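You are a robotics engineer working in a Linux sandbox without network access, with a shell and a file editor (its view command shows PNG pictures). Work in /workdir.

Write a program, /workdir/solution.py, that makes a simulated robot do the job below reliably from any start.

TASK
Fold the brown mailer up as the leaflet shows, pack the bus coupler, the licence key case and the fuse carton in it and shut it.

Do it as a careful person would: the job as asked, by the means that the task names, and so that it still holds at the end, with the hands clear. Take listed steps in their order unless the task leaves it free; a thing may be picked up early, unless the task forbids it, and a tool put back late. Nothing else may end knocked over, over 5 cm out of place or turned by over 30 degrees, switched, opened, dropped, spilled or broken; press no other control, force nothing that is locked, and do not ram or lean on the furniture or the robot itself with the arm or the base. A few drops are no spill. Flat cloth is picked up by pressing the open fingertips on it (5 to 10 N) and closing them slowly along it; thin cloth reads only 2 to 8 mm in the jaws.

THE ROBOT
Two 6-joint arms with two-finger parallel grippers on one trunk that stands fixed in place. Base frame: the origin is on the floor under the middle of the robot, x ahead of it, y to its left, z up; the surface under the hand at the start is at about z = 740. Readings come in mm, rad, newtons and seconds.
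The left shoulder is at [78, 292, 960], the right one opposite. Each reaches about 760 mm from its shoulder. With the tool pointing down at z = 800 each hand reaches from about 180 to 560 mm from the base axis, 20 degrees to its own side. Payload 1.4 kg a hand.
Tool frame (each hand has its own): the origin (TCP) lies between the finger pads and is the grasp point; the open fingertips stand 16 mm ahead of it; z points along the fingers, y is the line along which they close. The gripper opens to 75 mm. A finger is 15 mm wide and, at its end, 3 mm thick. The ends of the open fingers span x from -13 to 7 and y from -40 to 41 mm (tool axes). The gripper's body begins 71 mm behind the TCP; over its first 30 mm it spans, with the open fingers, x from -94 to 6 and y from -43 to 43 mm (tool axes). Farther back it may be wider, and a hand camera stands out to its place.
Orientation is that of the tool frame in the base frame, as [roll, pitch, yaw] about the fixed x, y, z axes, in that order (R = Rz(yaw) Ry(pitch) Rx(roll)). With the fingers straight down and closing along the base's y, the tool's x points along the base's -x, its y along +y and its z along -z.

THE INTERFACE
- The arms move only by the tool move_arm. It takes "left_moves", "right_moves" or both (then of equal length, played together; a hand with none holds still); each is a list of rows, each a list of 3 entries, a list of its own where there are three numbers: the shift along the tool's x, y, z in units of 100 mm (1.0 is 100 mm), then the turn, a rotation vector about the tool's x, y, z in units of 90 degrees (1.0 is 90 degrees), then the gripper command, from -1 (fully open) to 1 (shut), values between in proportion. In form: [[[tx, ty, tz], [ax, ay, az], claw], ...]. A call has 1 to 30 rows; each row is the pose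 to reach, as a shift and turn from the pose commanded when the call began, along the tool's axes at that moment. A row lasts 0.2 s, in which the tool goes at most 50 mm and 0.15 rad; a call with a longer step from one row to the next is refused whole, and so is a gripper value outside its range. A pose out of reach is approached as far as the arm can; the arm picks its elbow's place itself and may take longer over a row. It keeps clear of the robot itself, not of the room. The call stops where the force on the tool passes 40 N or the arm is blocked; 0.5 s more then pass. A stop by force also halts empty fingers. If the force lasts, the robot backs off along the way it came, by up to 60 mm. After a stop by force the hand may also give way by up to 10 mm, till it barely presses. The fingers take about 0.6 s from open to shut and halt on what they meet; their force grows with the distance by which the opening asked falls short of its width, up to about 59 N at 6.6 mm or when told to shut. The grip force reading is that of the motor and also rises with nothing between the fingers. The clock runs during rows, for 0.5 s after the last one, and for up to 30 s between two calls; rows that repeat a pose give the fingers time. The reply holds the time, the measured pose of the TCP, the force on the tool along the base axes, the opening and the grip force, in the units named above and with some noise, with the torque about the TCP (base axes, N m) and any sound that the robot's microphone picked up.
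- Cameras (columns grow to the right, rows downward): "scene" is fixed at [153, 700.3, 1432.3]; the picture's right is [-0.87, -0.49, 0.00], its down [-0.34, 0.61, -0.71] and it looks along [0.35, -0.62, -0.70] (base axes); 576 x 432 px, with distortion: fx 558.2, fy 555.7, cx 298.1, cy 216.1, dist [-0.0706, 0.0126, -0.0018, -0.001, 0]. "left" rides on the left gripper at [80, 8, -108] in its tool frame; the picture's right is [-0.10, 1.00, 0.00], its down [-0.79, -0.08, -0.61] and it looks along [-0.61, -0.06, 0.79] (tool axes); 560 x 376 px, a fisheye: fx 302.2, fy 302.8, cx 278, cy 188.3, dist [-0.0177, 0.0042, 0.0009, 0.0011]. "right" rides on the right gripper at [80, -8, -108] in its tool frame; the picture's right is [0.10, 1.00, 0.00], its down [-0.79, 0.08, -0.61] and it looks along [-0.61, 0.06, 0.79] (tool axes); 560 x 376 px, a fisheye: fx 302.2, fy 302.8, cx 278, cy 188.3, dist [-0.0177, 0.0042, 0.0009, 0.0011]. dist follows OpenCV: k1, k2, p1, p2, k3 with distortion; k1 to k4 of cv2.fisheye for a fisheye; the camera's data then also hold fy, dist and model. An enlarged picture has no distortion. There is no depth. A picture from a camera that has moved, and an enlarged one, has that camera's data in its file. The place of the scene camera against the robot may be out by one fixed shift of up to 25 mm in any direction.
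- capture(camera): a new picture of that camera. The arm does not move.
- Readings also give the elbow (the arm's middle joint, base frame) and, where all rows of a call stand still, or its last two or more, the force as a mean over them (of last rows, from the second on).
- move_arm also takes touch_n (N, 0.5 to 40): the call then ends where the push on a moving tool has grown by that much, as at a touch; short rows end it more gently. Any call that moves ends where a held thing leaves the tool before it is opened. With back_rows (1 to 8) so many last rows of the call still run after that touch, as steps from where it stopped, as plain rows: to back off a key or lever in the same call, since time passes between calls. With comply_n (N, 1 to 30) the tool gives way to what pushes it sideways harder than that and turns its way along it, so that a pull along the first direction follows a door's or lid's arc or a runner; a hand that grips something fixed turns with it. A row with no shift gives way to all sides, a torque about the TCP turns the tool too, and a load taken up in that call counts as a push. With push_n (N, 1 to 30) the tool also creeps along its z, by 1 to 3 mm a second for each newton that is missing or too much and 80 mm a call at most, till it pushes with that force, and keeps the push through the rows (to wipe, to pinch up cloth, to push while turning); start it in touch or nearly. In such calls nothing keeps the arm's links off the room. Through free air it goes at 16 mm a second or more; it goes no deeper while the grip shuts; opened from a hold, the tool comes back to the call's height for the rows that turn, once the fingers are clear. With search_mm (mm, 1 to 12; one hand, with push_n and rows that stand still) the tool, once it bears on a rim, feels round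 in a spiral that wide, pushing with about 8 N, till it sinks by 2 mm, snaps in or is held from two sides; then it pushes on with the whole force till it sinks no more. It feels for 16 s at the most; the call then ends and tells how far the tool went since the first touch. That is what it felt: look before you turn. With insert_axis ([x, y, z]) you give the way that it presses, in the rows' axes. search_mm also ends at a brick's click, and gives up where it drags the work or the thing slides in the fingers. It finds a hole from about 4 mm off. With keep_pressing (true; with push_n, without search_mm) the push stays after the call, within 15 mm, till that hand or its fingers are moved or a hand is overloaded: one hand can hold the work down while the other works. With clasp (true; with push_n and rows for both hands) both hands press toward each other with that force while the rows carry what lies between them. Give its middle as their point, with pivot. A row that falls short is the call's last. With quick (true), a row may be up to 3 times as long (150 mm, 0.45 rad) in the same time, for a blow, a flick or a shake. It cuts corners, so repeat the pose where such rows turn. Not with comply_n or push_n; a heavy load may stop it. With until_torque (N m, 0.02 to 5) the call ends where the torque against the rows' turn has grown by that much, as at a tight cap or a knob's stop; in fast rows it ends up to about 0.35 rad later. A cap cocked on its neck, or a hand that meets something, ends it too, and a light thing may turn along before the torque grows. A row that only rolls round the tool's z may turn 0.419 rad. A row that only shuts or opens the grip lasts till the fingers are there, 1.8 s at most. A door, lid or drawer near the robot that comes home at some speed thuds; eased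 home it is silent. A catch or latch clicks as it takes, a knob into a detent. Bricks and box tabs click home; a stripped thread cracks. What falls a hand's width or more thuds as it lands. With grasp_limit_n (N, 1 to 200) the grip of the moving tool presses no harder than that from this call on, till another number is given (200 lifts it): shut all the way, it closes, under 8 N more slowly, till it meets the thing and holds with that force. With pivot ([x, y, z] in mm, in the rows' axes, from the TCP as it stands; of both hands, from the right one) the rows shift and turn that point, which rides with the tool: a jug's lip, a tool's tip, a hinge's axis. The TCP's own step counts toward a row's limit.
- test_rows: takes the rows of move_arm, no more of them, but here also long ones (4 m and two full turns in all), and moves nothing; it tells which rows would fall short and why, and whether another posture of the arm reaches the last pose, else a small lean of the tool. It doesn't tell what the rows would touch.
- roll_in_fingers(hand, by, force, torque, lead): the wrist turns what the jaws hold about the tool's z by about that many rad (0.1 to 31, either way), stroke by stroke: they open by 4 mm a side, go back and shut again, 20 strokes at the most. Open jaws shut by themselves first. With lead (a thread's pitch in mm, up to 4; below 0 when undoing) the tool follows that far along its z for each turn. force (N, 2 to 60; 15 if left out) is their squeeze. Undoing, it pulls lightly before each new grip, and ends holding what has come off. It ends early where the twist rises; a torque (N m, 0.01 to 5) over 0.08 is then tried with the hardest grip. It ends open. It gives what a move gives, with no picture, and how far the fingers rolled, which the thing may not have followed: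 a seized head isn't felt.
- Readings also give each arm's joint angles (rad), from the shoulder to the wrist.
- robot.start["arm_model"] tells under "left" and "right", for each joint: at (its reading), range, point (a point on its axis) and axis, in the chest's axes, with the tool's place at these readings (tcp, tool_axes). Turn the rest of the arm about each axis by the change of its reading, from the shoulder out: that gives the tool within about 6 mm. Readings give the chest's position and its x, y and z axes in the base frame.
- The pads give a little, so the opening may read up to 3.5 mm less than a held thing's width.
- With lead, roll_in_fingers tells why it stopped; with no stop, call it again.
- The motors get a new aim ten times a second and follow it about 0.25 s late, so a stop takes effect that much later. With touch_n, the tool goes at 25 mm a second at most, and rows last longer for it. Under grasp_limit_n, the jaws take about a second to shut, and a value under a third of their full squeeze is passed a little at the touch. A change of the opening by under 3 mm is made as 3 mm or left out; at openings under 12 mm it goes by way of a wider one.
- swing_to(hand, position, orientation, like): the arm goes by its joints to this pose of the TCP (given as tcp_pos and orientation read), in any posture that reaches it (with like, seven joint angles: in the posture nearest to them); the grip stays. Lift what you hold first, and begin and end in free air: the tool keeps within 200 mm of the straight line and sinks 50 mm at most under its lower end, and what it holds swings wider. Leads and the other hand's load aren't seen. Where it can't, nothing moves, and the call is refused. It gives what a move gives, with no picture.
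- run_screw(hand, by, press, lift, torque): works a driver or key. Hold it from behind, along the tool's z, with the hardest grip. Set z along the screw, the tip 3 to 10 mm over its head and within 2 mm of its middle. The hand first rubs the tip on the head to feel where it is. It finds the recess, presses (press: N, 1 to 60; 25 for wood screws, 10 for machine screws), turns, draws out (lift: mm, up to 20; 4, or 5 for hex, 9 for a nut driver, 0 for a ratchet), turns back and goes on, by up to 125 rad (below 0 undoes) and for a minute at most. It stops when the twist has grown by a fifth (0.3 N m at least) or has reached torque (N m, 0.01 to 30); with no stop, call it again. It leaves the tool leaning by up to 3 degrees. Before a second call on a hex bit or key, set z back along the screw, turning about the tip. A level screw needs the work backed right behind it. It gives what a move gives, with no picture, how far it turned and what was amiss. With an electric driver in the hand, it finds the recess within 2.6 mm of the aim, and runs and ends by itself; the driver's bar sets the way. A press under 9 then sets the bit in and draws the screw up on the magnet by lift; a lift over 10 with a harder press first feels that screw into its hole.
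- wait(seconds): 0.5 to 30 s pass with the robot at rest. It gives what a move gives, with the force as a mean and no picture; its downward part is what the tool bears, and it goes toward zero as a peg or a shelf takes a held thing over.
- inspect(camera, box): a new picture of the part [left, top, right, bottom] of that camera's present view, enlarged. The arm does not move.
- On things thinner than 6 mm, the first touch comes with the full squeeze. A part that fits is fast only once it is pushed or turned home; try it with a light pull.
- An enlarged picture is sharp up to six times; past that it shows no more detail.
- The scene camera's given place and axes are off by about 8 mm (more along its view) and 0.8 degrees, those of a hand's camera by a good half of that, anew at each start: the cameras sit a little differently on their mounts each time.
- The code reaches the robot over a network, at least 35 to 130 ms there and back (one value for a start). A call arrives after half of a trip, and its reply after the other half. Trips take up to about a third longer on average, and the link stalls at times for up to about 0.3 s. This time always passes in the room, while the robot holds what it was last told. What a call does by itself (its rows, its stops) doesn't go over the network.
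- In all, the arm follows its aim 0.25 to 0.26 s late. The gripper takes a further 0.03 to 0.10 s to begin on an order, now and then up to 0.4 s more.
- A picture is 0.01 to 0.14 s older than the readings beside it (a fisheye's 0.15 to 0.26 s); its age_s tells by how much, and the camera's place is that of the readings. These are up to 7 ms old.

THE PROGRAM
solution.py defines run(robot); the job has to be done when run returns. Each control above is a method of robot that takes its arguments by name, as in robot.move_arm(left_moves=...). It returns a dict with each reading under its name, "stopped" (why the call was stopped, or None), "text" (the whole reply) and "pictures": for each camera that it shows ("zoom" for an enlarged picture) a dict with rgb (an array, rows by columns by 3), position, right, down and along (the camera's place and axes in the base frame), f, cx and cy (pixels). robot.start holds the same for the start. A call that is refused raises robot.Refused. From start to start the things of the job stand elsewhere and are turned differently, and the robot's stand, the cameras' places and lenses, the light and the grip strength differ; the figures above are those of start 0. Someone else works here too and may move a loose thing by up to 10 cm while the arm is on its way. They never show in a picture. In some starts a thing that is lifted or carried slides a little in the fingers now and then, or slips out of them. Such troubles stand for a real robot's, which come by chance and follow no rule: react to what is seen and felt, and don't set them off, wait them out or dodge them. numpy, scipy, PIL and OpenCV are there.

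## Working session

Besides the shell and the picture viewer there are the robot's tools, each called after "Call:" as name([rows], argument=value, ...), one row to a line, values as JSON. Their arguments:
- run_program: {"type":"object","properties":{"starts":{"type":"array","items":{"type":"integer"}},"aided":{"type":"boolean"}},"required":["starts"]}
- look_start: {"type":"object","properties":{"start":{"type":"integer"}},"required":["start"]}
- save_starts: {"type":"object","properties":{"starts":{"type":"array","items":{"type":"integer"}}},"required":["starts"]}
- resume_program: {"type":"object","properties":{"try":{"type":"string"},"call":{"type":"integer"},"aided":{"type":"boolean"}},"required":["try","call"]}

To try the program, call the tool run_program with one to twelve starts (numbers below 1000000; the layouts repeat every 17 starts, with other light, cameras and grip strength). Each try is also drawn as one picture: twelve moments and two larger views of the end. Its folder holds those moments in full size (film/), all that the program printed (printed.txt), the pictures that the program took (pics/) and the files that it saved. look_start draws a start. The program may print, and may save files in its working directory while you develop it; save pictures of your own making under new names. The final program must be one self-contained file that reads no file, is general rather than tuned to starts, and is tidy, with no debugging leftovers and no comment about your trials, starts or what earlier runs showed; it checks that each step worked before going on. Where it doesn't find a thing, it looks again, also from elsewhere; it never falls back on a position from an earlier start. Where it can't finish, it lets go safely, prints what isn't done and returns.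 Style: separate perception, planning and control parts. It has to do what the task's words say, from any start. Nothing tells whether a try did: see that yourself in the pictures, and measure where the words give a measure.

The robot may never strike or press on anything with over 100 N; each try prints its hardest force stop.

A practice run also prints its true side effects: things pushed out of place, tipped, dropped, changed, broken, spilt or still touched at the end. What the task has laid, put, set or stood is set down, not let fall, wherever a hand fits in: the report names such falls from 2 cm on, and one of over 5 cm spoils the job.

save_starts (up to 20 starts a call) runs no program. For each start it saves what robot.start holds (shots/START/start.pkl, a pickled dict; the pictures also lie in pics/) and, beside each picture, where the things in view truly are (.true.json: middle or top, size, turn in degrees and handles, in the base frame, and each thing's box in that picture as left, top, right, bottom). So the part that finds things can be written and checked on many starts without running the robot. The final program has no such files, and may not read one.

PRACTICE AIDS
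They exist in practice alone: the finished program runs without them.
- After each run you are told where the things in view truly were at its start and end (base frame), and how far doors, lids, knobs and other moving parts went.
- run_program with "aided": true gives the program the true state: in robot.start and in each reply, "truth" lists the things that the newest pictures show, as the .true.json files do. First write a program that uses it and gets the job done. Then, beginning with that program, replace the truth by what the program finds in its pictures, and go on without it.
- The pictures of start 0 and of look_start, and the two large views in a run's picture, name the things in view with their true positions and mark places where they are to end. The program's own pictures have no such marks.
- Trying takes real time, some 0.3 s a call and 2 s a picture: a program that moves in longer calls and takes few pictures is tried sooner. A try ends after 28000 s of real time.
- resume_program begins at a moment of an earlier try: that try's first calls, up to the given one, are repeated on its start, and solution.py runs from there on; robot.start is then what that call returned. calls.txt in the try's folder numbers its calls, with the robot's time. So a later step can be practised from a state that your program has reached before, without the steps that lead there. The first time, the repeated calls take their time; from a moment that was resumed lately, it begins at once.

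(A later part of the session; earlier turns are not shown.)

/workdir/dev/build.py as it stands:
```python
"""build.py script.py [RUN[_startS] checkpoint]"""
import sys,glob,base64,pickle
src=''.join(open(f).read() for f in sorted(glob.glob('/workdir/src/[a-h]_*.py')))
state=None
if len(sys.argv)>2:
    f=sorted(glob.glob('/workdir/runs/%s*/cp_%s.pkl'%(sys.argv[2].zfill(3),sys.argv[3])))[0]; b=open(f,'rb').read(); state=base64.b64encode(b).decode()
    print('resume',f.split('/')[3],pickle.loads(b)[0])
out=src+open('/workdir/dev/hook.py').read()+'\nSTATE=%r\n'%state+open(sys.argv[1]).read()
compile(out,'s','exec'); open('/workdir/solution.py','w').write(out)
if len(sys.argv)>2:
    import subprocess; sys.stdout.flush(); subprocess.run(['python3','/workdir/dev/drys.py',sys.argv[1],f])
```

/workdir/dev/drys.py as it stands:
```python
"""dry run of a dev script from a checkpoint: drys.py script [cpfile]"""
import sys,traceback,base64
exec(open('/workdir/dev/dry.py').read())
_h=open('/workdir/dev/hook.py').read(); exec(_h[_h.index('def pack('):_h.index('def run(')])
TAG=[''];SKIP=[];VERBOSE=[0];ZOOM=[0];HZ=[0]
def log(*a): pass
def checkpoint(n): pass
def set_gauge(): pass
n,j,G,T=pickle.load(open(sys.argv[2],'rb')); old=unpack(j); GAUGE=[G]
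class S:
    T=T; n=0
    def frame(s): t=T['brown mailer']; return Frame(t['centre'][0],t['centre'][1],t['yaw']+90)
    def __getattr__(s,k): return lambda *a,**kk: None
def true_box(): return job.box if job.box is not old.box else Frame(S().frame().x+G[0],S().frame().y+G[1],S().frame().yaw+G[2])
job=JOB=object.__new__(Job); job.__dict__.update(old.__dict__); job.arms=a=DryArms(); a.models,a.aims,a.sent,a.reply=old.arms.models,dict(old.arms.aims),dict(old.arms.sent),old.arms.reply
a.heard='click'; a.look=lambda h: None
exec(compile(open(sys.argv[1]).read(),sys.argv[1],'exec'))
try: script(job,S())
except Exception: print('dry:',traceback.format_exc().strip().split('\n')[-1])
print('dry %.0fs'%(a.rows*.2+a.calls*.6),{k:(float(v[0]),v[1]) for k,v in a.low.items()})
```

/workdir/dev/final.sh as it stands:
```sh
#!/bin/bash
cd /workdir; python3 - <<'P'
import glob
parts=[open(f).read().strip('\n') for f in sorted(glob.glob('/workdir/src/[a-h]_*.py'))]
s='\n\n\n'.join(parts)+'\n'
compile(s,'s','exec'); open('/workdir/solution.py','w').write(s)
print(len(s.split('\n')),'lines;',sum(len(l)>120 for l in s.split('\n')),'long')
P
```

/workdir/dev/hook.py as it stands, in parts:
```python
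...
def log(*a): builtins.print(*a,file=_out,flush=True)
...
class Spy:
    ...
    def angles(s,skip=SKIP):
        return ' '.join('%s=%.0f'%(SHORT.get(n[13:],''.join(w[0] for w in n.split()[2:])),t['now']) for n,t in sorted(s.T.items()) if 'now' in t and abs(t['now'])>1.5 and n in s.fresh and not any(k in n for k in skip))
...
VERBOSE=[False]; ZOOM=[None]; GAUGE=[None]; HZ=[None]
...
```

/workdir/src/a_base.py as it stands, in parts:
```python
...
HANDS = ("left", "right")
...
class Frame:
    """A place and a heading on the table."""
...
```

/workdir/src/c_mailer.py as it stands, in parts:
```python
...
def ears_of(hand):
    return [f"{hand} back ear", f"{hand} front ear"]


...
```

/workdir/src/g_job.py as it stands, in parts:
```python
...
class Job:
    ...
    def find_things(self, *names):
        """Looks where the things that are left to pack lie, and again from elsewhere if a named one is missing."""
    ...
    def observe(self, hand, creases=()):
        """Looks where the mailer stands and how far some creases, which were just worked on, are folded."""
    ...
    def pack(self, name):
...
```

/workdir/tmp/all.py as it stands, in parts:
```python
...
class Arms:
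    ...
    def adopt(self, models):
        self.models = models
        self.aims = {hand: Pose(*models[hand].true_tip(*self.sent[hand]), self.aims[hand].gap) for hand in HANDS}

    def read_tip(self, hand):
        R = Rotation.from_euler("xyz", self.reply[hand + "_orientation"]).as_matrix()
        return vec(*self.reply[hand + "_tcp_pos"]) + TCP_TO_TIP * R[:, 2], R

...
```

Call:
run_program(starts=[164], aided=true)

```text
start 164: the program ran to its end; ended at 106 s after 67 calls; force stops 0; side effects: none; picture: runs/107_start164/film.png
truly, at the start (base frame, mm): brown mailer middle [321.0, -25.0, 741.0], turned -61.0 degrees; bus coupler middle [292.0, -301.0, 748.0], turned 17.0 degrees; brown mailer inside top [324.0, -23.0, 743.0], turned -61.0 degrees; licence key case middle [429.0, -309.0, 748.0], turned -86.0 degrees; fuse carton middle [584.0, 208.0, 748.0], turned -153.0 degrees; brown mailer left outer wall middle [260.0, 84.0, 741.0], turned to -0.0 degrees (shut 90.0, open 0.0); brown mailer left front ear middle [193.0, 28.0, 741.0], turned to -0.0 degrees (shut 90.0, open 0.0); brown mailer left wall top middle [241.0, 117.0, 741.0], turned to -0.0 degrees (shut 90.0, open 0.0); brown mailer left back ear middle [342.0, 111.0, 741.0], turned to 0.0 degrees (shut 90.0, open 0.0); brown mailer front wall middle [245.0, -67.0, 741.0], turned to 0.0 degrees (shut 90.0, open 0.0); brown mailer left inner wall middle [222.0, 151.0, 741.0], turned to -0.0 degrees (shut 90.0, open 0.0); brown mailer back wall middle [397.0, 18.0, 741.0], turned to -0.0 degrees (shut 90.0, open 0.0); brown mailer right front ear middle [299.0, -160.0, 741.0], turned to -0.0 degrees (shut 90.0, open 0.0); brown mailer right wall top middle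 [400.0, -166.0, 741.0], turned to -0.0 degrees (shut 90.0, open 0.0); brown mailer right inner wall middle [419.0, -200.0, 741.0], turned to -0.0 degrees (shut 90.0, open 0.0); brown mailer right outer wall middle [381.0, -133.0, 741.0], turned to -0.0 degrees (shut 90.0, open 0.0)
truly, at the end (base frame, mm): brown mailer middle [321.0, -25.0, 742.0], turned -61.0 degrees; bus coupler middle [292.0, -301.0, 748.0], turned 17.0 degrees; brown mailer inside top [324.0, -23.0, 743.0], turned -61.0 degrees; licence key case middle [429.0, -309.0, 748.0], turned -86.0 degrees; fuse carton middle [584.0, 208.0, 748.0], turned -153.0 degrees; brown mailer right front ear middle [299.0, -160.0, 742.0], turned to 0.0 degrees (shut 90.0, open 0.0); brown mailer left inner wall middle [222.0, 151.0, 742.0], turned to -0.0 degrees (shut 90.0, open 0.0); folded blue t-shirt middle [395.0, -512.0, 771.0], turned -89.0 degrees; earplugs middle [202.0, -560.0, 762.0], turned -90.0 degrees; brown mailer right inner wall middle [419.0, -200.0, 742.0], turned to -0.0 degrees (shut 90.0, open 0.0); brown mailer left wall top middle [241.0, 117.0, 742.0], turned to 0.0 degrees (shut 90.0, open 0.0); folded blue t-shirt middle [398.0, -508.0, 750.0], turned -91.0 degrees; brown mailer right wall top middle [400.0, -166.0, 741.0], turned to 0.0 degrees (shut 90.0, open 0.0); brown mailer left back ear middle [342.0, 111.0, 742.0], turned to 0.0 degrees (shut 90.0, open 0.0); brown mailer right outer wall middle [381.0, -133.0, 741.0], turned to -0.0 degrees (shut 90.0, open 0.0); brown mailer left lid wing middle [420.0, 149.0, 742.0], turned to 0.0 degrees (shut 90.0, open 0.0)
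truly, parts that move: brown mailer left outer wall turns from 90 (shut) to 0 (open) degrees: -0 at the start, -0 to -0 on the way, -0 at the end; brown mailer left front ear turns from 90 (shut) to 0 (open) degrees: -0 at the start, -0 to -0 on the way, 0 at the end; brown mailer left wall top turns from 90 (shut) to 0 (open) degrees: -0 at the start, -0 to -0 on the way, 0 at the end; brown mailer left back ear turns from 90 (shut) to 0 (open) degrees: 0 at the start, 0 to 0 on the way, 0 at the end; brown mailer front wall turns from 90 (shut) to 0 (open) degrees: 0 at the start, 0 to 0 on the way, 0 at the end; brown mailer left inner wall turns from 90 (shut) to 0 (open) degrees: -0 at the start, -0 to -0 on the way, -0 at the end; brown mailer back wall turns from 90 (shut) to 0 (open) degrees: -0 at the start, -0 to -0 on the way, 0 at the end; brown mailer right front ear turns from 90 (shut) to 0 (open) degrees: -0 at the start, -0 to -0 on the way, 0 at the end
```

```bash
cd /workdir; cat runs/107_start164/out.txt | cut -c1-250; ls runs/107_start164/pics | tail -12 | tr '\n' ' '; cat > dev/s12.py <<'P'
def script(job,spy):
    a=job.arms
    job.box=Frame(401,-3,-1)
    for h in HANDS:
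        job.angles.update({h+' outer':90,h+' top':90,h+' inner':90,**{e:90 for e in ears_of(h)}})
    job.angles.update(back=85,front=87)
    a.sent={h:a.read_tip(h) for h in HANDS}; a.adopt(a.models)
    job.find_things('bus coupler'); log(job.things)
    job.observe('right'); VERBOSE[0]=True
    job.pack('bus coupler'); VERBOSE[0]=False; log(job.things); job.pack('licence key case'); log('done')
P
cd dev; python3 build.py s12.py 107_start164 a
```

```text
gauge [5.1 1.5 0.4]
148.0 Route(via=(326.1, -23.5, 29.4 deg), sideways=(390.0, 10.0, 90.0 deg), ahead=(395.0, 0.0, 0.0 deg)) {'bus coupler': (297.0, -302.0, 18.0 deg), 'licence key case': (432.0, -311.0, -86.0 deg), 'fuse carton': (585.0, 211.0, 26.0 deg)}
== a 57 t=86
bus coupler (297.0, -302.0, 18.0 deg) [292.0, -301.0, 748.0]
licence key case (435.0, -308.0, -86.0 deg) [429.0, -309.0, 748.0]
fuse carton (588.0, 214.0, 30.0 deg) [584.0, 208.0, 748.0]
073_left.json 073_left.png 074_right.json 074_right.png 076_left.json 076_left.png 077_right.json 077_right.png 079_left.json 079_left.png 080_right.json 080_right.png resume 107_start164 57
dry: AttributeError: 'NoneType' object has no attribute 'tints'
dry 10s {}
```

Call:
resume_program(try="106_start164", call=324, aided=true)

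```text
start 164: the program ran to its end; ended at 817 s after 76 calls; force stops 0; side effects: none; picture: runs/108_start164/film.png
truly, at the start (base frame, mm): brown mailer middle [321.0, -25.0, 741.0], turned -61.0 degrees; bus coupler middle [292.0, -301.0, 748.0], turned 17.0 degrees; brown mailer inside top [324.0, -23.0, 743.0], turned -61.0 degrees; licence key case middle [429.0, -309.0, 748.0], turned -86.0 degrees; fuse carton middle [584.0, 208.0, 748.0], turned -153.0 degrees; brown mailer left outer wall middle [260.0, 84.0, 741.0], turned to -0.0 degrees (shut 90.0, open 0.0); brown mailer left front ear middle [193.0, 28.0, 741.0], turned to -0.0 degrees (shut 90.0, open 0.0); brown mailer left wall top middle [241.0, 117.0, 741.0], turned to -0.0 degrees (shut 90.0, open 0.0); brown mailer left back ear middle [342.0, 111.0, 741.0], turned to 0.0 degrees (shut 90.0, open 0.0); brown mailer front wall middle [245.0, -67.0, 741.0], turned to 0.0 degrees (shut 90.0, open 0.0); brown mailer left inner wall middle [222.0, 151.0, 741.0], turned to -0.0 degrees (shut 90.0, open 0.0); brown mailer back wall middle [397.0, 18.0, 741.0], turned to -0.0 degrees (shut 90.0, open 0.0); brown mailer right front ear middle [299.0, -160.0, 741.0], turned to -0.0 degrees (shut 90.0, open 0.0); brown mailer right wall top middle [400.0, -166.0, 741.0], turned to -0.0 degrees (shut 90.0, open 0.0); brown mailer right inner wall middle [419.0, -200.0, 741.0], turned to -0.0 degrees (shut 90.0, open 0.0); brown mailer right outer wall middle [381.0, -133.0, 741.0], turned to -0.0 degrees (shut 90.0, open 0.0)
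truly, at the end (base frame, mm): brown mailer middle [395.0, 2.0, 741.0], turned -91.0 degrees; bus coupler middle [404.0, 5.0, 751.0], turned 90.0 degrees; brown mailer inside top [399.0, 2.0, 743.0], turned -91.0 degrees; licence key case middle [400.0, 3.0, 767.0], turned 88.0 degrees; fuse carton middle [602.0, 266.0, 748.0], turned -152.0 degrees; folded blue t-shirt middle [395.0, -512.0, 771.0], turned -89.0 degrees; brown mailer left lid wing middle [457.0, 105.0, 861.0], turned to 1.2 degrees (shut 90.0, open 0.0); earplugs middle [202.0, -560.0, 762.0], turned -90.0 degrees; brown mailer right lid wing middle [455.0, -102.0, 861.0], turned to 0.0 degrees (shut 90.0, open 0.0); brown mailer left wall top middle [396.0, 88.0, 812.0], turned to 92.2 degrees (shut 90.0, open 0.0); folded blue t-shirt middle [398.0, -508.0, 750.0], turned -91.0 degrees; brown mailer right wall top middle [394.0, -83.0, 812.0], turned to 90.7 degrees (shut 90.0, open 0.0); brown mailer right front ear middle [363.0, -82.0, 776.0], turned to 89.4 degrees (shut 90.0, open 0.0); brown mailer left outer wall middle [396.0, 91.0, 777.0], turned to 89.6 degrees (shut 90.0, open 0.0); brown mailer right outer wall middle [394.0, -86.0, 777.0], turned to 89.6 degrees (shut 90.0, open 0.0); brown mailer left inner wall middle [396.0, 84.0, 778.0], turned to 87.2 degrees (shut 90.0, open 0.0)
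truly, parts that move: brown mailer left outer wall turns from 90 (shut) to 0 (open) degrees: -0 at the start, -0 to 90.3 on the way, 89.6 at the end; brown mailer left front ear turns from 90 (shut) to 0 (open) degrees: -0 at the start, -9.9 to 154.1 on the way, 89.4 at the end; brown mailer left wall top turns from 90 (shut) to 0 (open) degrees: -0 at the start, -0 to 94.5 on the way, 92.2 at the end; brown mailer left back ear turns from 90 (shut) to 0 (open) degrees: 0 at the start, -25.7 to 150.9 on the way, 89.4 at the end; brown mailer front wall turns from 90 (shut) to 0 (open) degrees: 0 at the start, 0 to 139.9 on the way, 87.6 at the end; brown mailer left inner wall turns from 90 (shut) to 0 (open) degrees: -0 at the start, -0 to 110.9 on the way, 87.2 at the end; brown mailer back wall turns from 90 (shut) to 0 (open) degrees: -0 at the start, -0 to 145.9 on the way, 85.2 at the end; brown mailer right front ear turns from 90 (shut) to 0 (open) degrees: -0 at the start, -9.9 to 152.6 on the way, 89.4 at the end
```

```bash
cd /workdir; cat runs/108_start164/out.txt | cut -c1-170 | head -50; ls runs/108_start164/pics | tr '\n' ' ' | sed 's/[0-9]*_[a-z]*.json //g'
```

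```text
{'bus coupler': (399.0, -260.0, 58.0 deg), 'licence key case': (435.0, -314.0, -86.0 deg), 'fuse carton': (600.0, 274.0, 30.0 deg)}
obs 74 r 405,4,0 e1,-0,-0 B86/85 F89/88 L-1/-0
75 r [ -10 -266  125] d[-3 -2 -1] F[0.4 0.  0.3] g75/75 | F=88 rbe=89 rfe=89 riw=89 row=90 rwt=91 | [-6 -1  1] -0
77 r [ -11 -264   46] d[-2 -2  1] F[-0.  -0.1  0.1] | B=85 F=88 rbe=89 rfe=89 riw=89 row=90 rwt=91 | [-6 -1  1] -0
79 r [ -12 -262   14] d[-3  0  3] F[ 0.1 -0.5 -5.2] | B=85 F=88 rbe=89 rfe=89 riw=89 row=90 rwt=91 | [-6 -1  1] -0
80 r [ -32 -233   14] d[-1  1  3] F[-1.   0.9 -5.7] | B=85 F=88 rbe=89 rfe=89 riw=89 row=90 rwt=91 | [-6 -1  1] -0
81 r [ -37 -234   21] d[-5 -2 -3] F[0.1 0.7 1.9] | B=85 F=88 rbe=89 rfe=89 riw=89 row=90 rwt=91 | [-6 -1  1] -0
82 r [ -34 -233  150] d[-2  1 -4] F[0.  0.6 1.7] | B=85 F=88 rbe=89 rfe=89 riw=89 row=90 rwt=91 | [-6 -1  1] -0
83 r [ -32 -232  126] d[-1  2  0] F[ 0.1 -0.1 -0. ] g75/75 | B=85 F=88 rbe=89 rfe=89 riw=89 row=90 rwt=91 | [-6 -1  1] -0
85 r [-146 -334  235] d[0 0 0] F[ 0. -0.  0.] | lfe=89 liw=87 low=90 lwt=92 rfe=89 row=90 rwt=91 | [-6 -1  1] -0
86 r [ -42 -247  110] d[-4  0  1] F[ 0.2  0.1 -0.9] g75/75 | B=85 F=88 rbe=89 rfe=89 riw=89 row=90 rwt=91 | [-6 -1  1] -0
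88 r [ -30 -232   60] d[-2  0  3] F[ 0.3 -0.1 -2.2] g72/72 | B=85 F=88 rbe=89 rfe=89 riw=89 row=90 rwt=91 | [-6 -1  1] -0
90 r [ -30 -232   38] d[-2  0  1] F[ 0.  -0.2 -0.3] g72/72 | B=85 F=88 rbe=89 rfe=89 riw=89 row=90 rwt=91 | [-6 -1  1] -0
91 r [ -28 -232   24] d[-1  1  1] F[ 0.  -0.2 -0.8] g72/72 | B=85 F=88 rbe=89 rfe=89 riw=89 row=90 rwt=91 | [-6 -1  1] -0
92 r [ -29 -232    5] d[-2  1  1] F[ 0.1 -0.2 -0.9] g72/72 | B=85 F=88 rbe=89 rfe=89 riw=89 row=90 rwt=91 | [-6 -1  1] -0
94 r [ -30 -232    4] d[-2  0  0] F[ 0.1 -0.1 -0.1] g0/46 | B=85 F=88 rbe=89 rfe=89 riw=89 row=90 rwt=91 | [-6 -1  1] -0
95 r [ -32 -231  103] d[-4  1 -4] F[ 0.1 -0.1  2.1] g0/46 | B=85 F=88 rbe=89 rfe=89 riw=89 row=90 rwt=91 | [-6 -1  1] -0
96 r [ -14 -250  103] d[-4  0 -4] F[-0.   0.1  1.7] g0/46 | B=85 F=88 rbe=89 rfe=89 riw=89 row=90 rwt=91 | [-6 -1  1] -0
97 r [ 5  7 89] d[-4 -1 -3] F[ 0.1 -0.1  0.6] g0/46 | B=85 F=88 lbe=89 lfe=89 liw=87 low=90 lwt=92 riw=89 row=90 rwt=91 | [-6 -1  1] -0
98 r [ 6  7 21] d[-3 -1 -1] F[ 0.3  0.  -0.1] g0/46 | B=85 F=88 lbe=89 lfe=89 liw=87 low=90 lwt=92 rbe=89 rfe=89 riw=89 row=90 | [-6 -1  1] -0
99 r [ 4  5 12] d[-5 -3  0] F[ 0.8  0.2 -4.1] g0/46 | B=85 F=88 lbe=89 lfe=89 liw=87 low=90 lwt=92 rbe=89 rfe=89 riw=89 row=90 | [-7 -1  1] -0
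100 r [ 7  8 13] d[-2  0  0] F[ 0.5  0.1 -0.6] g53/53 | B=85 F=88 lbe=89 lfe=89 liw=87 low=90 lwt=92 rbe=89 rfe=89 riw=89 row=90 | [-10  -2   1] -1
101 r [-11   1 103] d[-1  1 -4] F[-0.2 -0.4  1.4] g53/53 | B=85 F=88 liw=87 lwt=92 rfe=89 riw=89 row=90 rwt=91 | [-10  -2   1] -1
102 r [ -18 -250  130] d[-3  0 -1] F[-0.3  0.1  0.8] g53/53 | B=85 F=88 rbe=89 rfe=89 riw=89 row=90 rwt=91 | [-10  -2   1] -1
103 r [   6 -231  189] d[-3 -1 -1] F[-0.2 -0.   0.5] g75/75 | B=85 F=88 rbe=89 rfe=89 riw=89 row=90 rwt=91 | [-10  -2   1] -1
105 r [ -22 -140  211] d[-1  0 -4] F[-0.4 -0.3  1.6] g75/75 | B=85 F=88 lwt=92 rbe=89 rfe=89 riw=89 row=90 rwt=91 | [-10  -2   1] -1
107 r [ -61 -199  198] d[ 0  1 -2] F[-0.2  0.   1.1] g75/75 | B=85 F=88 rbe=89 rfe=89 riw=89 row=90 rwt=91 | [-10  -2   1] -1
109 r [-148 -332  233] d[-2  1 -2] F[ 0.5 -0.2  2.3] | lfe=89 liw=87 low=90 lwt=92 rfe=89 row=90 rwt=91 | [-10  -2   1] -1
obs 109 r 400,3,-1 e-0,-0,-0 B86/85 F88/88 L-1/-0
{'licence key case': (435.0, -314.0, -86.0 deg), 'fuse carton': (600.0, 274.0, 30.0 deg)}
obs 133 r 400,4,-1 e-0,0,-0 B86/85 F88/88 L-1/-0
done
373_left.png 374_right.png 376_left.png 377_right.png 379_left.png 380_right.png 384_right.png 386_right.png 388_right.png 391_right.png 393_right.png 399_right.png 402_right.png 404_right.png 408_right.png 420_right.png 422_right.png 424_right.png 427_right.png 429_right.png 433_right.png 445_right.png 447_right.png 449_right.png 
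```

```bash
cd /workdir; dev/final.sh; cp -r src bak/src_109; cp solution.py bak/solution_109.py; python3 -m pyflakes solution.py 2>&1 | head
```

```text
2065 lines; 0 long
python3.13: No module named pyflakes
```

Call:
run_program(starts=[174,175,176,177,178,179,180,181,182,183,184,185])

```text
start 174: the program ran to its end; ended at 1047 s after 499 calls; force stops 0; side effects: none; picture: runs/109_start174/film.png
truly, at the start (base frame, mm): brown mailer middle [416.0, 20.0, 741.0], turned -101.0 degrees; bus coupler middle [386.0, -275.0, 748.0], turned 7.0 degrees; brown mailer inside top [420.0, 19.0, 743.0], turned -101.0 degrees; licence key case middle [608.0, -228.0, 748.0], turned -155.0 degrees; fuse carton middle [596.0, 397.0, 748.0], turned 22.0 degrees; brown mailer left front ear middle [353.0, 142.0, 741.0], turned to -0.0 degrees (shut 90.0, open 0.0); brown mailer right inner wall middle [378.0, -178.0, 741.0], turned to -0.0 degrees (shut 90.0, open 0.0); brown mailer right wall top middle [385.0, -140.0, 741.0], turned to -0.0 degrees (shut 90.0, open 0.0); brown mailer right front ear middle [311.0, -70.0, 741.0], turned to -0.0 degrees (shut 90.0, open 0.0); brown mailer front wall middle [331.0, 36.0, 741.0], turned to 0.0 degrees (shut 90.0, open 0.0); brown mailer right outer wall middle [392.0, -102.0, 741.0], turned to -0.0 degrees (shut 90.0, open 0.0); brown mailer left outer wall middle [440.0, 141.0, 741.0], turned to -0.0 degrees (shut 90.0, open 0.0); brown mailer left wall top middle [447.0, 179.0, 741.0], turned to -0.0 degrees (shut 90.0, open 0.0); brown mailer left inner wall middle [454.0, 217.0, 741.0], turned to -0.0 degrees (shut 90.0, open 0.0); brown mailer right back ear middle [479.0, -103.0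, 741.0], turned to 0.0 degrees (shut 90.0, open 0.0); brown mailer left back ear middle [521.0, 109.0, 741.0], turned to 0.0 degrees (shut 90.0, open 0.0)
truly, at the end (base frame, mm): brown mailer middle [399.0, 5.0, 741.0], turned -84.0 degrees; licence key case middle [404.0, 9.0, 767.0], turned -85.0 degrees; fuse carton middle [405.0, 6.0, 783.0], turned -84.0 degrees; earplugs middle [352.0, -510.0, 762.0], turned -90.0 degrees; brown mailer left wall top middle [391.0, 90.0, 813.0], turned to 90.0 degrees (shut 90.0, open 0.0); brown mailer right wall top middle [408.0, -80.0, 813.0], turned to 89.6 degrees (shut 90.0, open 0.0); brown mailer left outer wall middle [390.0, 93.0, 777.0], turned to 89.6 degrees (shut 90.0, open 0.0); brown mailer left inner wall middle [391.0, 86.0, 778.0], turned to 89.4 degrees (shut 90.0, open 0.0); brown mailer left lid wing middle [394.0, 82.0, 784.0], turned to 90.2 degrees (shut 90.0, open 0.0); brown mailer right outer wall middle [408.0, -83.0, 777.0], turned to 89.6 degrees (shut 90.0, open 0.0); brown mailer right inner wall middle [407.0, -76.0, 778.0], turned to 89.8 degrees (shut 90.0, open 0.0); brown mailer right lid wing middle [409.0, -71.0, 784.0], turned to 90.8 degrees (shut 90.0, open 0.0); folded blue t-shirt middle [545.0, -462.0, 771.0], turned -89.0 degrees; folded blue t-shirt middle [548.0, -458.0, 750.0], turned -91.0 degrees; brown mailer lid middle [399.0, 5.0, 810.0], turned to 91.6 degrees (shut 90.0, open 0.0); brown mailer front wall middle [348.0, 0.0, 777.0], turned to 89.3 degrees (shut 90.0, open 0.0)
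truly, parts that move: brown mailer left front ear turns from 90 (shut) to 0 (open) degrees: -0 at the start, -10.9 to 151 on the way, 89.5 at the end; brown mailer right inner wall turns from 90 (shut) to 0 (open) degrees: -0 at the start, -0.1 to 111.4 on the way, 89.8 at the end; brown mailer right wall top turns from 90 (shut) to 0 (open) degrees: -0 at the start, -0 to 95.7 on the way, 89.6 at the end; brown mailer right front ear turns from 90 (shut) to 0 (open) degrees: -0 at the start, -10.9 to 149.9 on the way, 89.5 at the end; brown mailer front wall turns from 90 (shut) to 0 (open) degrees: 0 at the start, 0 to 140.4 on the way, 89.3 at the end; brown mailer right outer wall turns from 90 (shut) to 0 (open) degrees: -0 at the start, -0 to 90.3 on the way, 89.6 at the end; brown mailer left outer wall turns from 90 (shut) to 0 (open) degrees: -0 at the start, -0.3 to 90.3 on the way, 89.6 at the end; brown mailer left wall top turns from 90 (shut) to 0 (open) degrees: -0 at the start, -0 to 93.9 on the way, 90 at the end
The mailer is folded, packed and shut.

start 175: the program ran to its end; ended at 1056 s after 497 calls; force stops 0; side effects: none; picture: runs/109_start175/film.png
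truly, at the start (base frame, mm): brown mailer middle [418.0, 129.0, 741.0], turned -155.0 degrees; bus coupler middle [353.0, -191.0, 748.0], turned 147.0 degrees; brown mailer inside top [420.0, 126.0, 743.0], turned -155.0 degrees; licence key case middle [563.0, -192.0, 748.0], turned 76.0 degrees; fuse carton middle [636.0, 337.0, 748.0], turned -41.0 degrees; brown mailer right lid wing middle [399.0, -70.0, 741.0], turned to 0.0 degrees (shut 90.0, open 0.0); brown mailer right back ear middle [358.0, 6.0, 741.0], turned to 0.0 degrees (shut 90.0, open 0.0); brown mailer right wall top middle [271.0, 60.0, 741.0], turned to -0.0 degrees (shut 90.0, open 0.0); brown mailer right inner wall middle [237.0, 43.0, 741.0], turned to -0.0 degrees (shut 90.0, open 0.0); brown mailer right outer wall middle [306.0, 76.0, 741.0], turned to -0.0 degrees (shut 90.0, open 0.0); brown mailer right front ear middle [284.0, 160.0, 741.0], turned to -0.0 degrees (shut 90.0, open 0.0); brown mailer lid middle [492.0, -26.0, 741.0], turned to -0.0 degrees (shut 90.0, open 0.0); brown mailer back wall middle [456.0, 51.0, 741.0], turned to -0.0 degrees (shut 90.0, open 0.0); brown mailer front wall middle [381.0, 208.0, 741.0], turned to 0.0 degrees (shut 90.0, open 0.0); brown mailer tuck flap middle [527.0, -100.0, 741.0], turned to -0.0 degrees (shut 90.0, open 0.0); brown mailer left front ear middle [479.0, 253.0, 741.0], turned to -0.0 degrees (shut 90.0, open 0.0)
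truly, at the end (base frame, mm): brown mailer middle [393.0, 1.0, 741.0], turned -89.0 degrees; brown mailer inside top [397.0, 1.0, 743.0], turned -89.0 degrees; licence key case middle [395.0, 0.0, 767.0], turned 92.0 degrees; fuse carton middle [395.0, -4.0, 783.0], turned -89.0 degrees; earplugs middle [302.0, -460.0, 762.0], turned -90.0 degrees; brown mailer right wall top middle [394.0, -85.0, 813.0], turned to 90.3 degrees (shut 90.0, open 0.0); folded blue t-shirt middle [495.0, -412.0, 771.0], turned -89.0 degrees; brown mailer left wall top middle [392.0, 86.0, 813.0], turned to 89.6 degrees (shut 90.0, open 0.0); brown mailer right outer wall middle [394.0, -88.0, 777.0], turned to 89.6 degrees (shut 90.0, open 0.0); folded blue t-shirt middle [498.0, -408.0, 750.0], turned -91.0 degrees; brown mailer left outer wall middle [391.0, 89.0, 777.0], turned to 89.6 degrees (shut 90.0, open 0.0); brown mailer right inner wall middle [394.0, -81.0, 778.0], turned to 89.2 degrees (shut 90.0, open 0.0); brown mailer right lid wing middle [396.0, -76.0, 784.0], turned to 91.9 degrees (shut 90.0, open 0.0); brown mailer left inner wall middle [392.0, 82.0, 778.0], turned to 89.8 degrees (shut 90.0, open 0.0); brown mailer left lid wing middle [394.0, 77.0, 784.0], turned to 91.7 degrees (shut 90.0, open 0.0); brown mailer lid middle [393.0, 1.0, 810.0], turned to 91.6 degrees (shut 90.0, open 0.0)
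truly, parts that move: brown mailer right lid wing turns from 90 (shut) to 0 (open) degrees: 0 at the start, -0.7 to 156.6 on the way, 91.9 at the end; brown mailer right back ear turns from 90 (shut) to 0 (open) degrees: 0 at the start, -26.3 to 149.4 on the way, 89.5 at the end; brown mailer right wall top turns from 90 (shut) to 0 (open) degrees: -0 at the start, -0 to 97.7 on the way, 90.3 at the end; brown mailer right inner wall turns from 90 (shut) to 0 (open) degrees: -0 at the start, -0 to 111.1 on the way, 89.2 at the end; brown mailer right outer wall turns from 90 (shut) to 0 (open) degrees: -0 at the start, -0 to 90.3 on the way, 89.6 at the end; brown mailer right front ear turns from 90 (shut) to 0 (open) degrees: -0 at the start, -10.9 to 153.2 on the way, 89.5 at the end; brown mailer lid turns from 90 (shut) to 0 (open) degrees: -0 at the start, -8 to 91.6 on the way, 91.6 at the end; brown mailer back wall turns from 90 (shut) to 0 (open) degrees: -0 at the start, -0 to 146.1 on the way, 91.1 at the end
The mailer is folded, packed and shut.

start 176: the program ran to its end; ended at 1009 s after 498 calls; force stops 0; side effects: none; picture: runs/109_start176/film.png
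truly, at the start (base frame, mm): brown mailer middle [346.0, 41.0, 741.0], turned -66.0 degrees; bus coupler middle [350.0, -237.0, 748.0], turned -165.0 degrees; brown mailer inside top [350.0, 43.0, 743.0], turned -66.0 degrees; licence key case middle [571.0, -109.0, 748.0], turned 35.0 degrees; fuse carton middle [446.0, 303.0, 748.0], turned 32.0 degrees; brown mailer left back ear middle [380.0, 174.0, 741.0], turned to 0.0 degrees (shut 90.0, open 0.0); brown mailer left outer wall middle [295.0, 154.0, 741.0], turned to -0.0 degrees (shut 90.0, open 0.0); brown mailer left wall top middle [279.0, 190.0, 741.0], turned to -0.0 degrees (shut 90.0, open 0.0); brown mailer left inner wall middle [264.0, 224.0, 741.0], turned to -0.0 degrees (shut 90.0, open 0.0); brown mailer left lid wing middle [460.0, 206.0, 741.0], turned to 0.0 degrees (shut 90.0, open 0.0); brown mailer back wall middle [425.0, 77.0, 741.0], turned to -0.0 degrees (shut 90.0, open 0.0); brown mailer left front ear middle [224.0, 104.0, 741.0], turned to -0.0 degrees (shut 90.0, open 0.0); brown mailer right front ear middle [312.0, -92.0, 741.0], turned to -0.0 degrees (shut 90.0, open 0.0); brown mailer lid middle [503.0, 112.0, 741.0], turned to -0.0 degrees (shut 90.0, open 0.0); brown mailer right wall top middle [413.0, -107.0, 741.0], turned to -0.0 degrees (shut 90.0, open 0.0); brown mailer front wall middle [267.0, 6.0, 741.0], turned to 0.0 degrees (shut 90.0, open 0.0)
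truly, at the end (base frame, mm): brown mailer middle [374.0, -2.0, 741.0], turned -85.0 degrees; brown mailer inside top [378.0, -2.0, 743.0], turned -85.0 degrees; licence key case middle [376.0, -4.0, 767.0], turned 95.0 degrees; fuse carton middle [375.0, -10.0, 783.0], turned -86.0 degrees; earplugs middle [252.0, -510.0, 762.0], turned -90.0 degrees; folded blue t-shirt middle [446.0, -462.0, 771.0], turned -89.0 degrees; brown mailer left wall top middle [367.0, 83.0, 813.0], turned to 89.2 degrees (shut 90.0, open 0.0); brown mailer right wall top middle [381.0, -87.0, 813.0], turned to 90.0 degrees (shut 90.0, open 0.0); folded blue t-shirt middle [448.0, -458.0, 750.0], turned -91.0 degrees; brown mailer left front ear middle [338.0, 80.0, 776.0], turned to 89.5 degrees (shut 90.0, open 0.0); brown mailer left outer wall middle [367.0, 86.0, 777.0], turned to 89.6 degrees (shut 90.0, open 0.0); brown mailer right outer wall middle [381.0, -91.0, 777.0], turned to 89.6 degrees (shut 90.0, open 0.0); brown mailer right inner wall middle [380.0, -83.0, 778.0], turned to 89.4 degrees (shut 90.0, open 0.0); brown mailer left inner wall middle [367.0, 79.0, 778.0], turned to 90.2 degrees (shut 90.0, open 0.0); brown mailer right lid wing middle [382.0, -78.0, 784.0], turned to 91.9 degrees (shut 90.0, open 0.0); brown mailer left lid wing middle [370.0, 73.0, 784.0], turned to 92.5 degrees (shut 90.0, open 0.0)
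truly, parts that move: brown mailer left back ear turns from 90 (shut) to 0 (open) degrees: 0 at the start, -23.8 to 149.8 on the way, 89.5 at the end; brown mailer left outer wall turns from 90 (shut) to 0 (open) degrees: -0 at the start, -0 to 90.3 on the way, 89.6 at the end; brown mailer left wall top turns from 90 (shut) to 0 (open) degrees: -0 at the start, -0 to 91.4 on the way, 89.2 at the end; brown mailer left inner wall turns from 90 (shut) to 0 (open) degrees: -0 at the start, -0.1 to 111.8 on the way, 90.2 at the end; brown mailer left lid wing turns from 90 (shut) to 0 (open) degrees: 0 at the start, 0 to 157.5 on the way, 92.5 at the end; brown mailer back wall turns from 90 (shut) to 0 (open) degrees: -0 at the start, -0 to 145.2 on the way, 91.1 at the end; brown mailer left front ear turns from 90 (shut) to 0 (open) degrees: -0 at the start, -5.1 to 154.9 on the way, 89.5 at the end; brown mailer right front ear turns from 90 (shut) to 0 (open) degrees: -0 at the start, -5.1 to 151.8 on the way, 89.5 at the end
Letting go while towing the licence key case: the licence key case no longer lies where it was seen
The mailer is folded, packed and shut.

start 177: the program ran to its end; ended at 959 s after 462 calls; force stops 0; side effects: none; picture: runs/109_start177/film.png
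truly, at the start (base frame, mm): brown mailer middle [434.0, -3.0, 741.0], turned -60.0 degrees; bus coupler middle [348.0, -296.0, 748.0], turned 136.0 degrees; brown mailer inside top [438.0, -1.0, 743.0], turned -60.0 degrees; licence key case middle [646.0, -298.0, 748.0], turned -129.0 degrees; fuse carton middle [598.0, 267.0, 748.0], turned -44.0 degrees; brown mailer right front ear middle [413.0, -139.0, 741.0], turned to -0.0 degrees (shut 90.0, open 0.0); brown mailer front wall middle [359.0, -46.0, 741.0], turned to 0.0 degrees (shut 90.0, open 0.0); yellow plug-in fuse middle [595.0, 600.0, 754.0], turned -98.0 degrees; black terminal plug middle [615.0, 532.0, 751.0], turned -96.0 degrees; brown mailer right outer wall middle [496.0, -111.0, 741.0], turned to -0.0 degrees (shut 90.0, open 0.0); brown mailer left front ear middle [307.0, 48.0, 741.0], turned to -0.0 degrees (shut 90.0, open 0.0); brown mailer right wall top middle [515.0, -145.0, 741.0], turned to -0.0 degrees (shut 90.0, open 0.0); brown mailer right inner wall middle [534.0, -178.0, 741.0], turned to -0.0 degrees (shut 90.0, open 0.0); plug-in relay middle [655.0, 600.0, 759.0], turned -97.0 degrees; brown mailer left inner wall middle [335.0, 171.0, 741.0], turned to -0.0 degrees (shut 90.0, open 0.0); brown mailer left outer wall middle [373.0, 105.0, 741.0], turned to -0.0 degrees (shut 90.0, open 0.0)
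truly, at the end (base frame, mm): brown mailer middle [392.0, 1.0, 741.0], turned -87.0 degrees; bus coupler middle [401.0, 3.0, 751.0], turned -84.0 degrees; brown mailer inside top [396.0, 1.0, 743.0], turned -87.0 degrees; licence key case middle [400.0, -1.0, 767.0], turned -84.0 degrees; fuse carton middle [399.0, -5.0, 783.0], turned -84.0 degrees; brown mailer left wall top middle [386.0, 86.0, 813.0], turned to 89.4 degrees (shut 90.0, open 0.0); brown mailer right wall top middle [397.0, -85.0, 813.0], turned to 89.6 degrees (shut 90.0, open 0.0); earplugs middle [352.0, -560.0, 762.0], turned -90.0 degrees; brown mailer left outer wall middle [386.0, 89.0, 777.0], turned to 89.6 degrees (shut 90.0, open 0.0); brown mailer right outer wall middle [397.0, -88.0, 777.0], turned to 89.6 degrees (shut 90.0, open 0.0); brown mailer left inner wall middle [387.0, 82.0, 778.0], turned to 90.1 degrees (shut 90.0, open 0.0); brown mailer left lid wing middle [389.0, 77.0, 784.0], turned to 90.5 degrees (shut 90.0, open 0.0); brown mailer right inner wall middle [397.0, -81.0, 778.0], turned to 89.8 degrees (shut 90.0, open 0.0); brown mailer right lid wing middle [399.0, -76.0, 784.0], turned to 91.4 degrees (shut 90.0, open 0.0); brown mailer lid middle [392.0, 1.0, 810.0], turned to 91.6 degrees (shut 90.0, open 0.0); brown mailer front wall middle [340.0, -3.0, 777.0], turned to 89.3 degrees (shut 90.0, open 0.0)
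truly, parts that move: brown mailer right front ear turns from 90 (shut) to 0 (open) degrees: -0 at the start, -10 to 147.8 on the way, 89.5 at the end; brown mailer front wall turns from 90 (shut) to 0 (open) degrees: 0 at the start, 0 to 139.9 on the way, 89.3 at the end; brown mailer right outer wall turns from 90 (shut) to 0 (open) degrees: -0 at the start, -0 to 90.3 on the way, 89.6 at the end; brown mailer left front ear turns from 90 (shut) to 0 (open) degrees: -0 at the start, -10 to 155.5 on the way, 89.5 at the end; brown mailer right wall top turns from 90 (shut) to 0 (open) degrees: -0 at the start, -0 to 94.8 on the way, 89.6 at the end; brown mailer right inner wall turns from 90 (shut) to 0 (open) degrees: -0 at the start, -0 to 111.6 on the way, 89.8 at the end; brown mailer left inner wall turns from 90 (shut) to 0 (open) degrees: -0 at the start, -0 to 111.7 on the way, 90.1 at the end; brown mailer left outer wall turns from 90 (shut) to 0 (open) degrees: -0 at the start, -0.2 to 90.3 on the way, 89.6 at the end
The mailer is folded, packed and shut.

start 178: the program ran to its end; ended at 992 s after 486 calls; force stops 0; side effects: none; picture: runs/109_start178/film.png
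truly, at the start (base frame, mm): brown mailer middle [350.0, -95.0, 741.0], turned -68.0 degrees; bus coupler middle [263.0, -373.0, 748.0], turned 20.0 degrees; brown mailer inside top [354.0, -94.0, 743.0], turned -68.0 degrees; licence key case middle [538.0, -314.0, 748.0], turned 62.0 degrees; fuse carton middle [331.0, 236.0, 748.0], turned 119.0 degrees; brown mailer left wall top middle [289.0, 56.0, 741.0], turned to -0.0 degrees (shut 90.0, open 0.0); brown mailer left outer wall middle [304.0, 20.0, 741.0], turned to -0.0 degrees (shut 90.0, open 0.0); brown mailer left inner wall middle [275.0, 91.0, 741.0], turned to -0.0 degrees (shut 90.0, open 0.0); brown mailer left front ear middle [230.0, -27.0, 741.0], turned to -0.0 degrees (shut 90.0, open 0.0); brown mailer left back ear middle [389.0, 37.0, 741.0], turned to 0.0 degrees (shut 90.0, open 0.0); brown mailer front wall middle [270.0, -128.0, 741.0], turned to 0.0 degrees (shut 90.0, open 0.0); brown mailer right front ear middle [311.0, -227.0, 741.0], turned to -0.0 degrees (shut 90.0, open 0.0); brown mailer right wall top middle [411.0, -246.0, 741.0], turned to -0.0 degrees (shut 90.0, open 0.0); brown mailer right outer wall middle [396.0, -210.0, 741.0], turned to -0.0 degrees (shut 90.0, open 0.0); brown mailer back wall middle [431.0, -62.0, 741.0], turned to -0.0 degrees (shut 90.0, open 0.0); brown mailer right inner wall middle [425.0, -281.0, 741.0], turned to -0.0 degrees (shut 90.0, open 0.0)
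truly, at the end (base frame, mm): brown mailer middle [385.0, 0.0, 741.0], turned -88.0 degrees; brown mailer inside top [389.0, 1.0, 743.0], turned -88.0 degrees; licence key case middle [387.0, 0.0, 767.0], turned 94.0 degrees; fuse carton middle [388.0, -4.0, 783.0], turned 94.0 degrees; brown mailer left wall top middle [382.0, 86.0, 813.0], turned to 88.6 degrees (shut 90.0, open 0.0); brown mailer right wall top middle [388.0, -85.0, 813.0], turned to 88.9 degrees (shut 90.0, open 0.0); brown mailer left outer wall middle [382.0, 89.0, 777.0], turned to 89.6 degrees (shut 90.0, open 0.0); folded blue t-shirt middle [395.0, -562.0, 771.0], turned -89.0 degrees; brown mailer left inner wall middle [382.0, 82.0, 778.0], turned to 90.8 degrees (shut 90.0, open 0.0); brown mailer left lid wing middle [385.0, 77.0, 784.0], turned to 90.6 degrees (shut 90.0, open 0.0); brown mailer right outer wall middle [388.0, -88.0, 777.0], turned to 89.6 degrees (shut 90.0, open 0.0); black terminal plug middle [465.0, 482.0, 751.0], turned -96.0 degrees; brown mailer right inner wall middle [388.0, -81.0, 778.0], turned to 90.5 degrees (shut 90.0, open 0.0); brown mailer right lid wing middle [390.0, -76.0, 784.0], turned to 90.5 degrees (shut 90.0, open 0.0); folded blue t-shirt middle [398.0, -558.0, 750.0], turned -91.0 degrees; earplugs middle [202.0, -610.0, 762.0], turned -90.0 degrees
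truly, parts that move: brown mailer left wall top turns from 90 (shut) to 0 (open) degrees: -0 at the start, -0 to 96.1 on the way, 88.6 at the end; brown mailer left outer wall turns from 90 (shut) to 0 (open) degrees: -0 at the start, -0.2 to 90.2 on the way, 89.6 at the end; brown mailer left inner wall turns from 90 (shut) to 0 (open) degrees: -0 at the start, -0 to 110.6 on the way, 90.8 at the end; brown mailer left front ear turns from 90 (shut) to 0 (open) degrees: -0 at the start, -9.7 to 152.5 on the way, 89.5 at the end; brown mailer left back ear turns from 90 (shut) to 0 (open) degrees: 0 at the start, -27.8 to 151.4 on the way, 89.5 at the end; brown mailer front wall turns from 90 (shut) to 0 (open) degrees: 0 at the start, 0 to 139.8 on the way, 89.3 at the end; brown mailer right front ear turns from 90 (shut) to 0 (open) degrees: -0 at the start, -9.7 to 153.7 on the way, 89.5 at the end; brown mailer right wall top turns from 90 (shut) to 0 (open) degrees: -0 at the start, -0 to 97 on the way, 88.9 at the end
The mailer is folded, packed and shut.

start 179: the program ran to its end; ended at 953 s after 462 calls; force stops 0; side effects: none; picture: runs/109_start179/film.png
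truly, at the start (base frame, mm): brown mailer middle [403.0, 153.0, 741.0], turned -62.0 degrees; bus coupler middle [359.0, -181.0, 748.0], turned -37.0 degrees; brown mailer inside top [407.0, 155.0, 743.0], turned -62.0 degrees; licence key case middle [547.0, -155.0, 748.0], turned -163.0 degrees; fuse carton middle [697.0, 395.0, 748.0], turned 154.0 degrees; brown mailer left front ear middle [277.0, 208.0, 741.0], turned to -0.0 degrees (shut 90.0, open 0.0); brown mailer front wall middle [327.0, 112.0, 741.0], turned to 0.0 degrees (shut 90.0, open 0.0); brown mailer left outer wall middle [345.0, 262.0, 741.0], turned to -0.0 degrees (shut 90.0, open 0.0); brown mailer left wall top middle [326.0, 297.0, 741.0], turned to -0.0 degrees (shut 90.0, open 0.0); brown mailer right front ear middle [379.0, 18.0, 741.0], turned to -0.0 degrees (shut 90.0, open 0.0); brown mailer left inner wall middle [309.0, 330.0, 741.0], turned to -0.0 degrees (shut 90.0, open 0.0); brown mailer left back ear middle [428.0, 288.0, 741.0], turned to 0.0 degrees (shut 90.0, open 0.0); brown mailer back wall middle [480.0, 194.0, 741.0], turned to -0.0 degrees (shut 90.0, open 0.0); brown mailer right outer wall middle [462.0, 44.0, 741.0], turned to -0.0 degrees (shut 90.0, open 0.0); brown mailer right wall top middle [480.0, 9.0, 741.0], turned to -0.0 degrees (shut 90.0, open 0.0); brown mailer right inner wall middle [498.0, -24.0, 741.0], turned to -0.0 degrees (shut 90.0, open 0.0)
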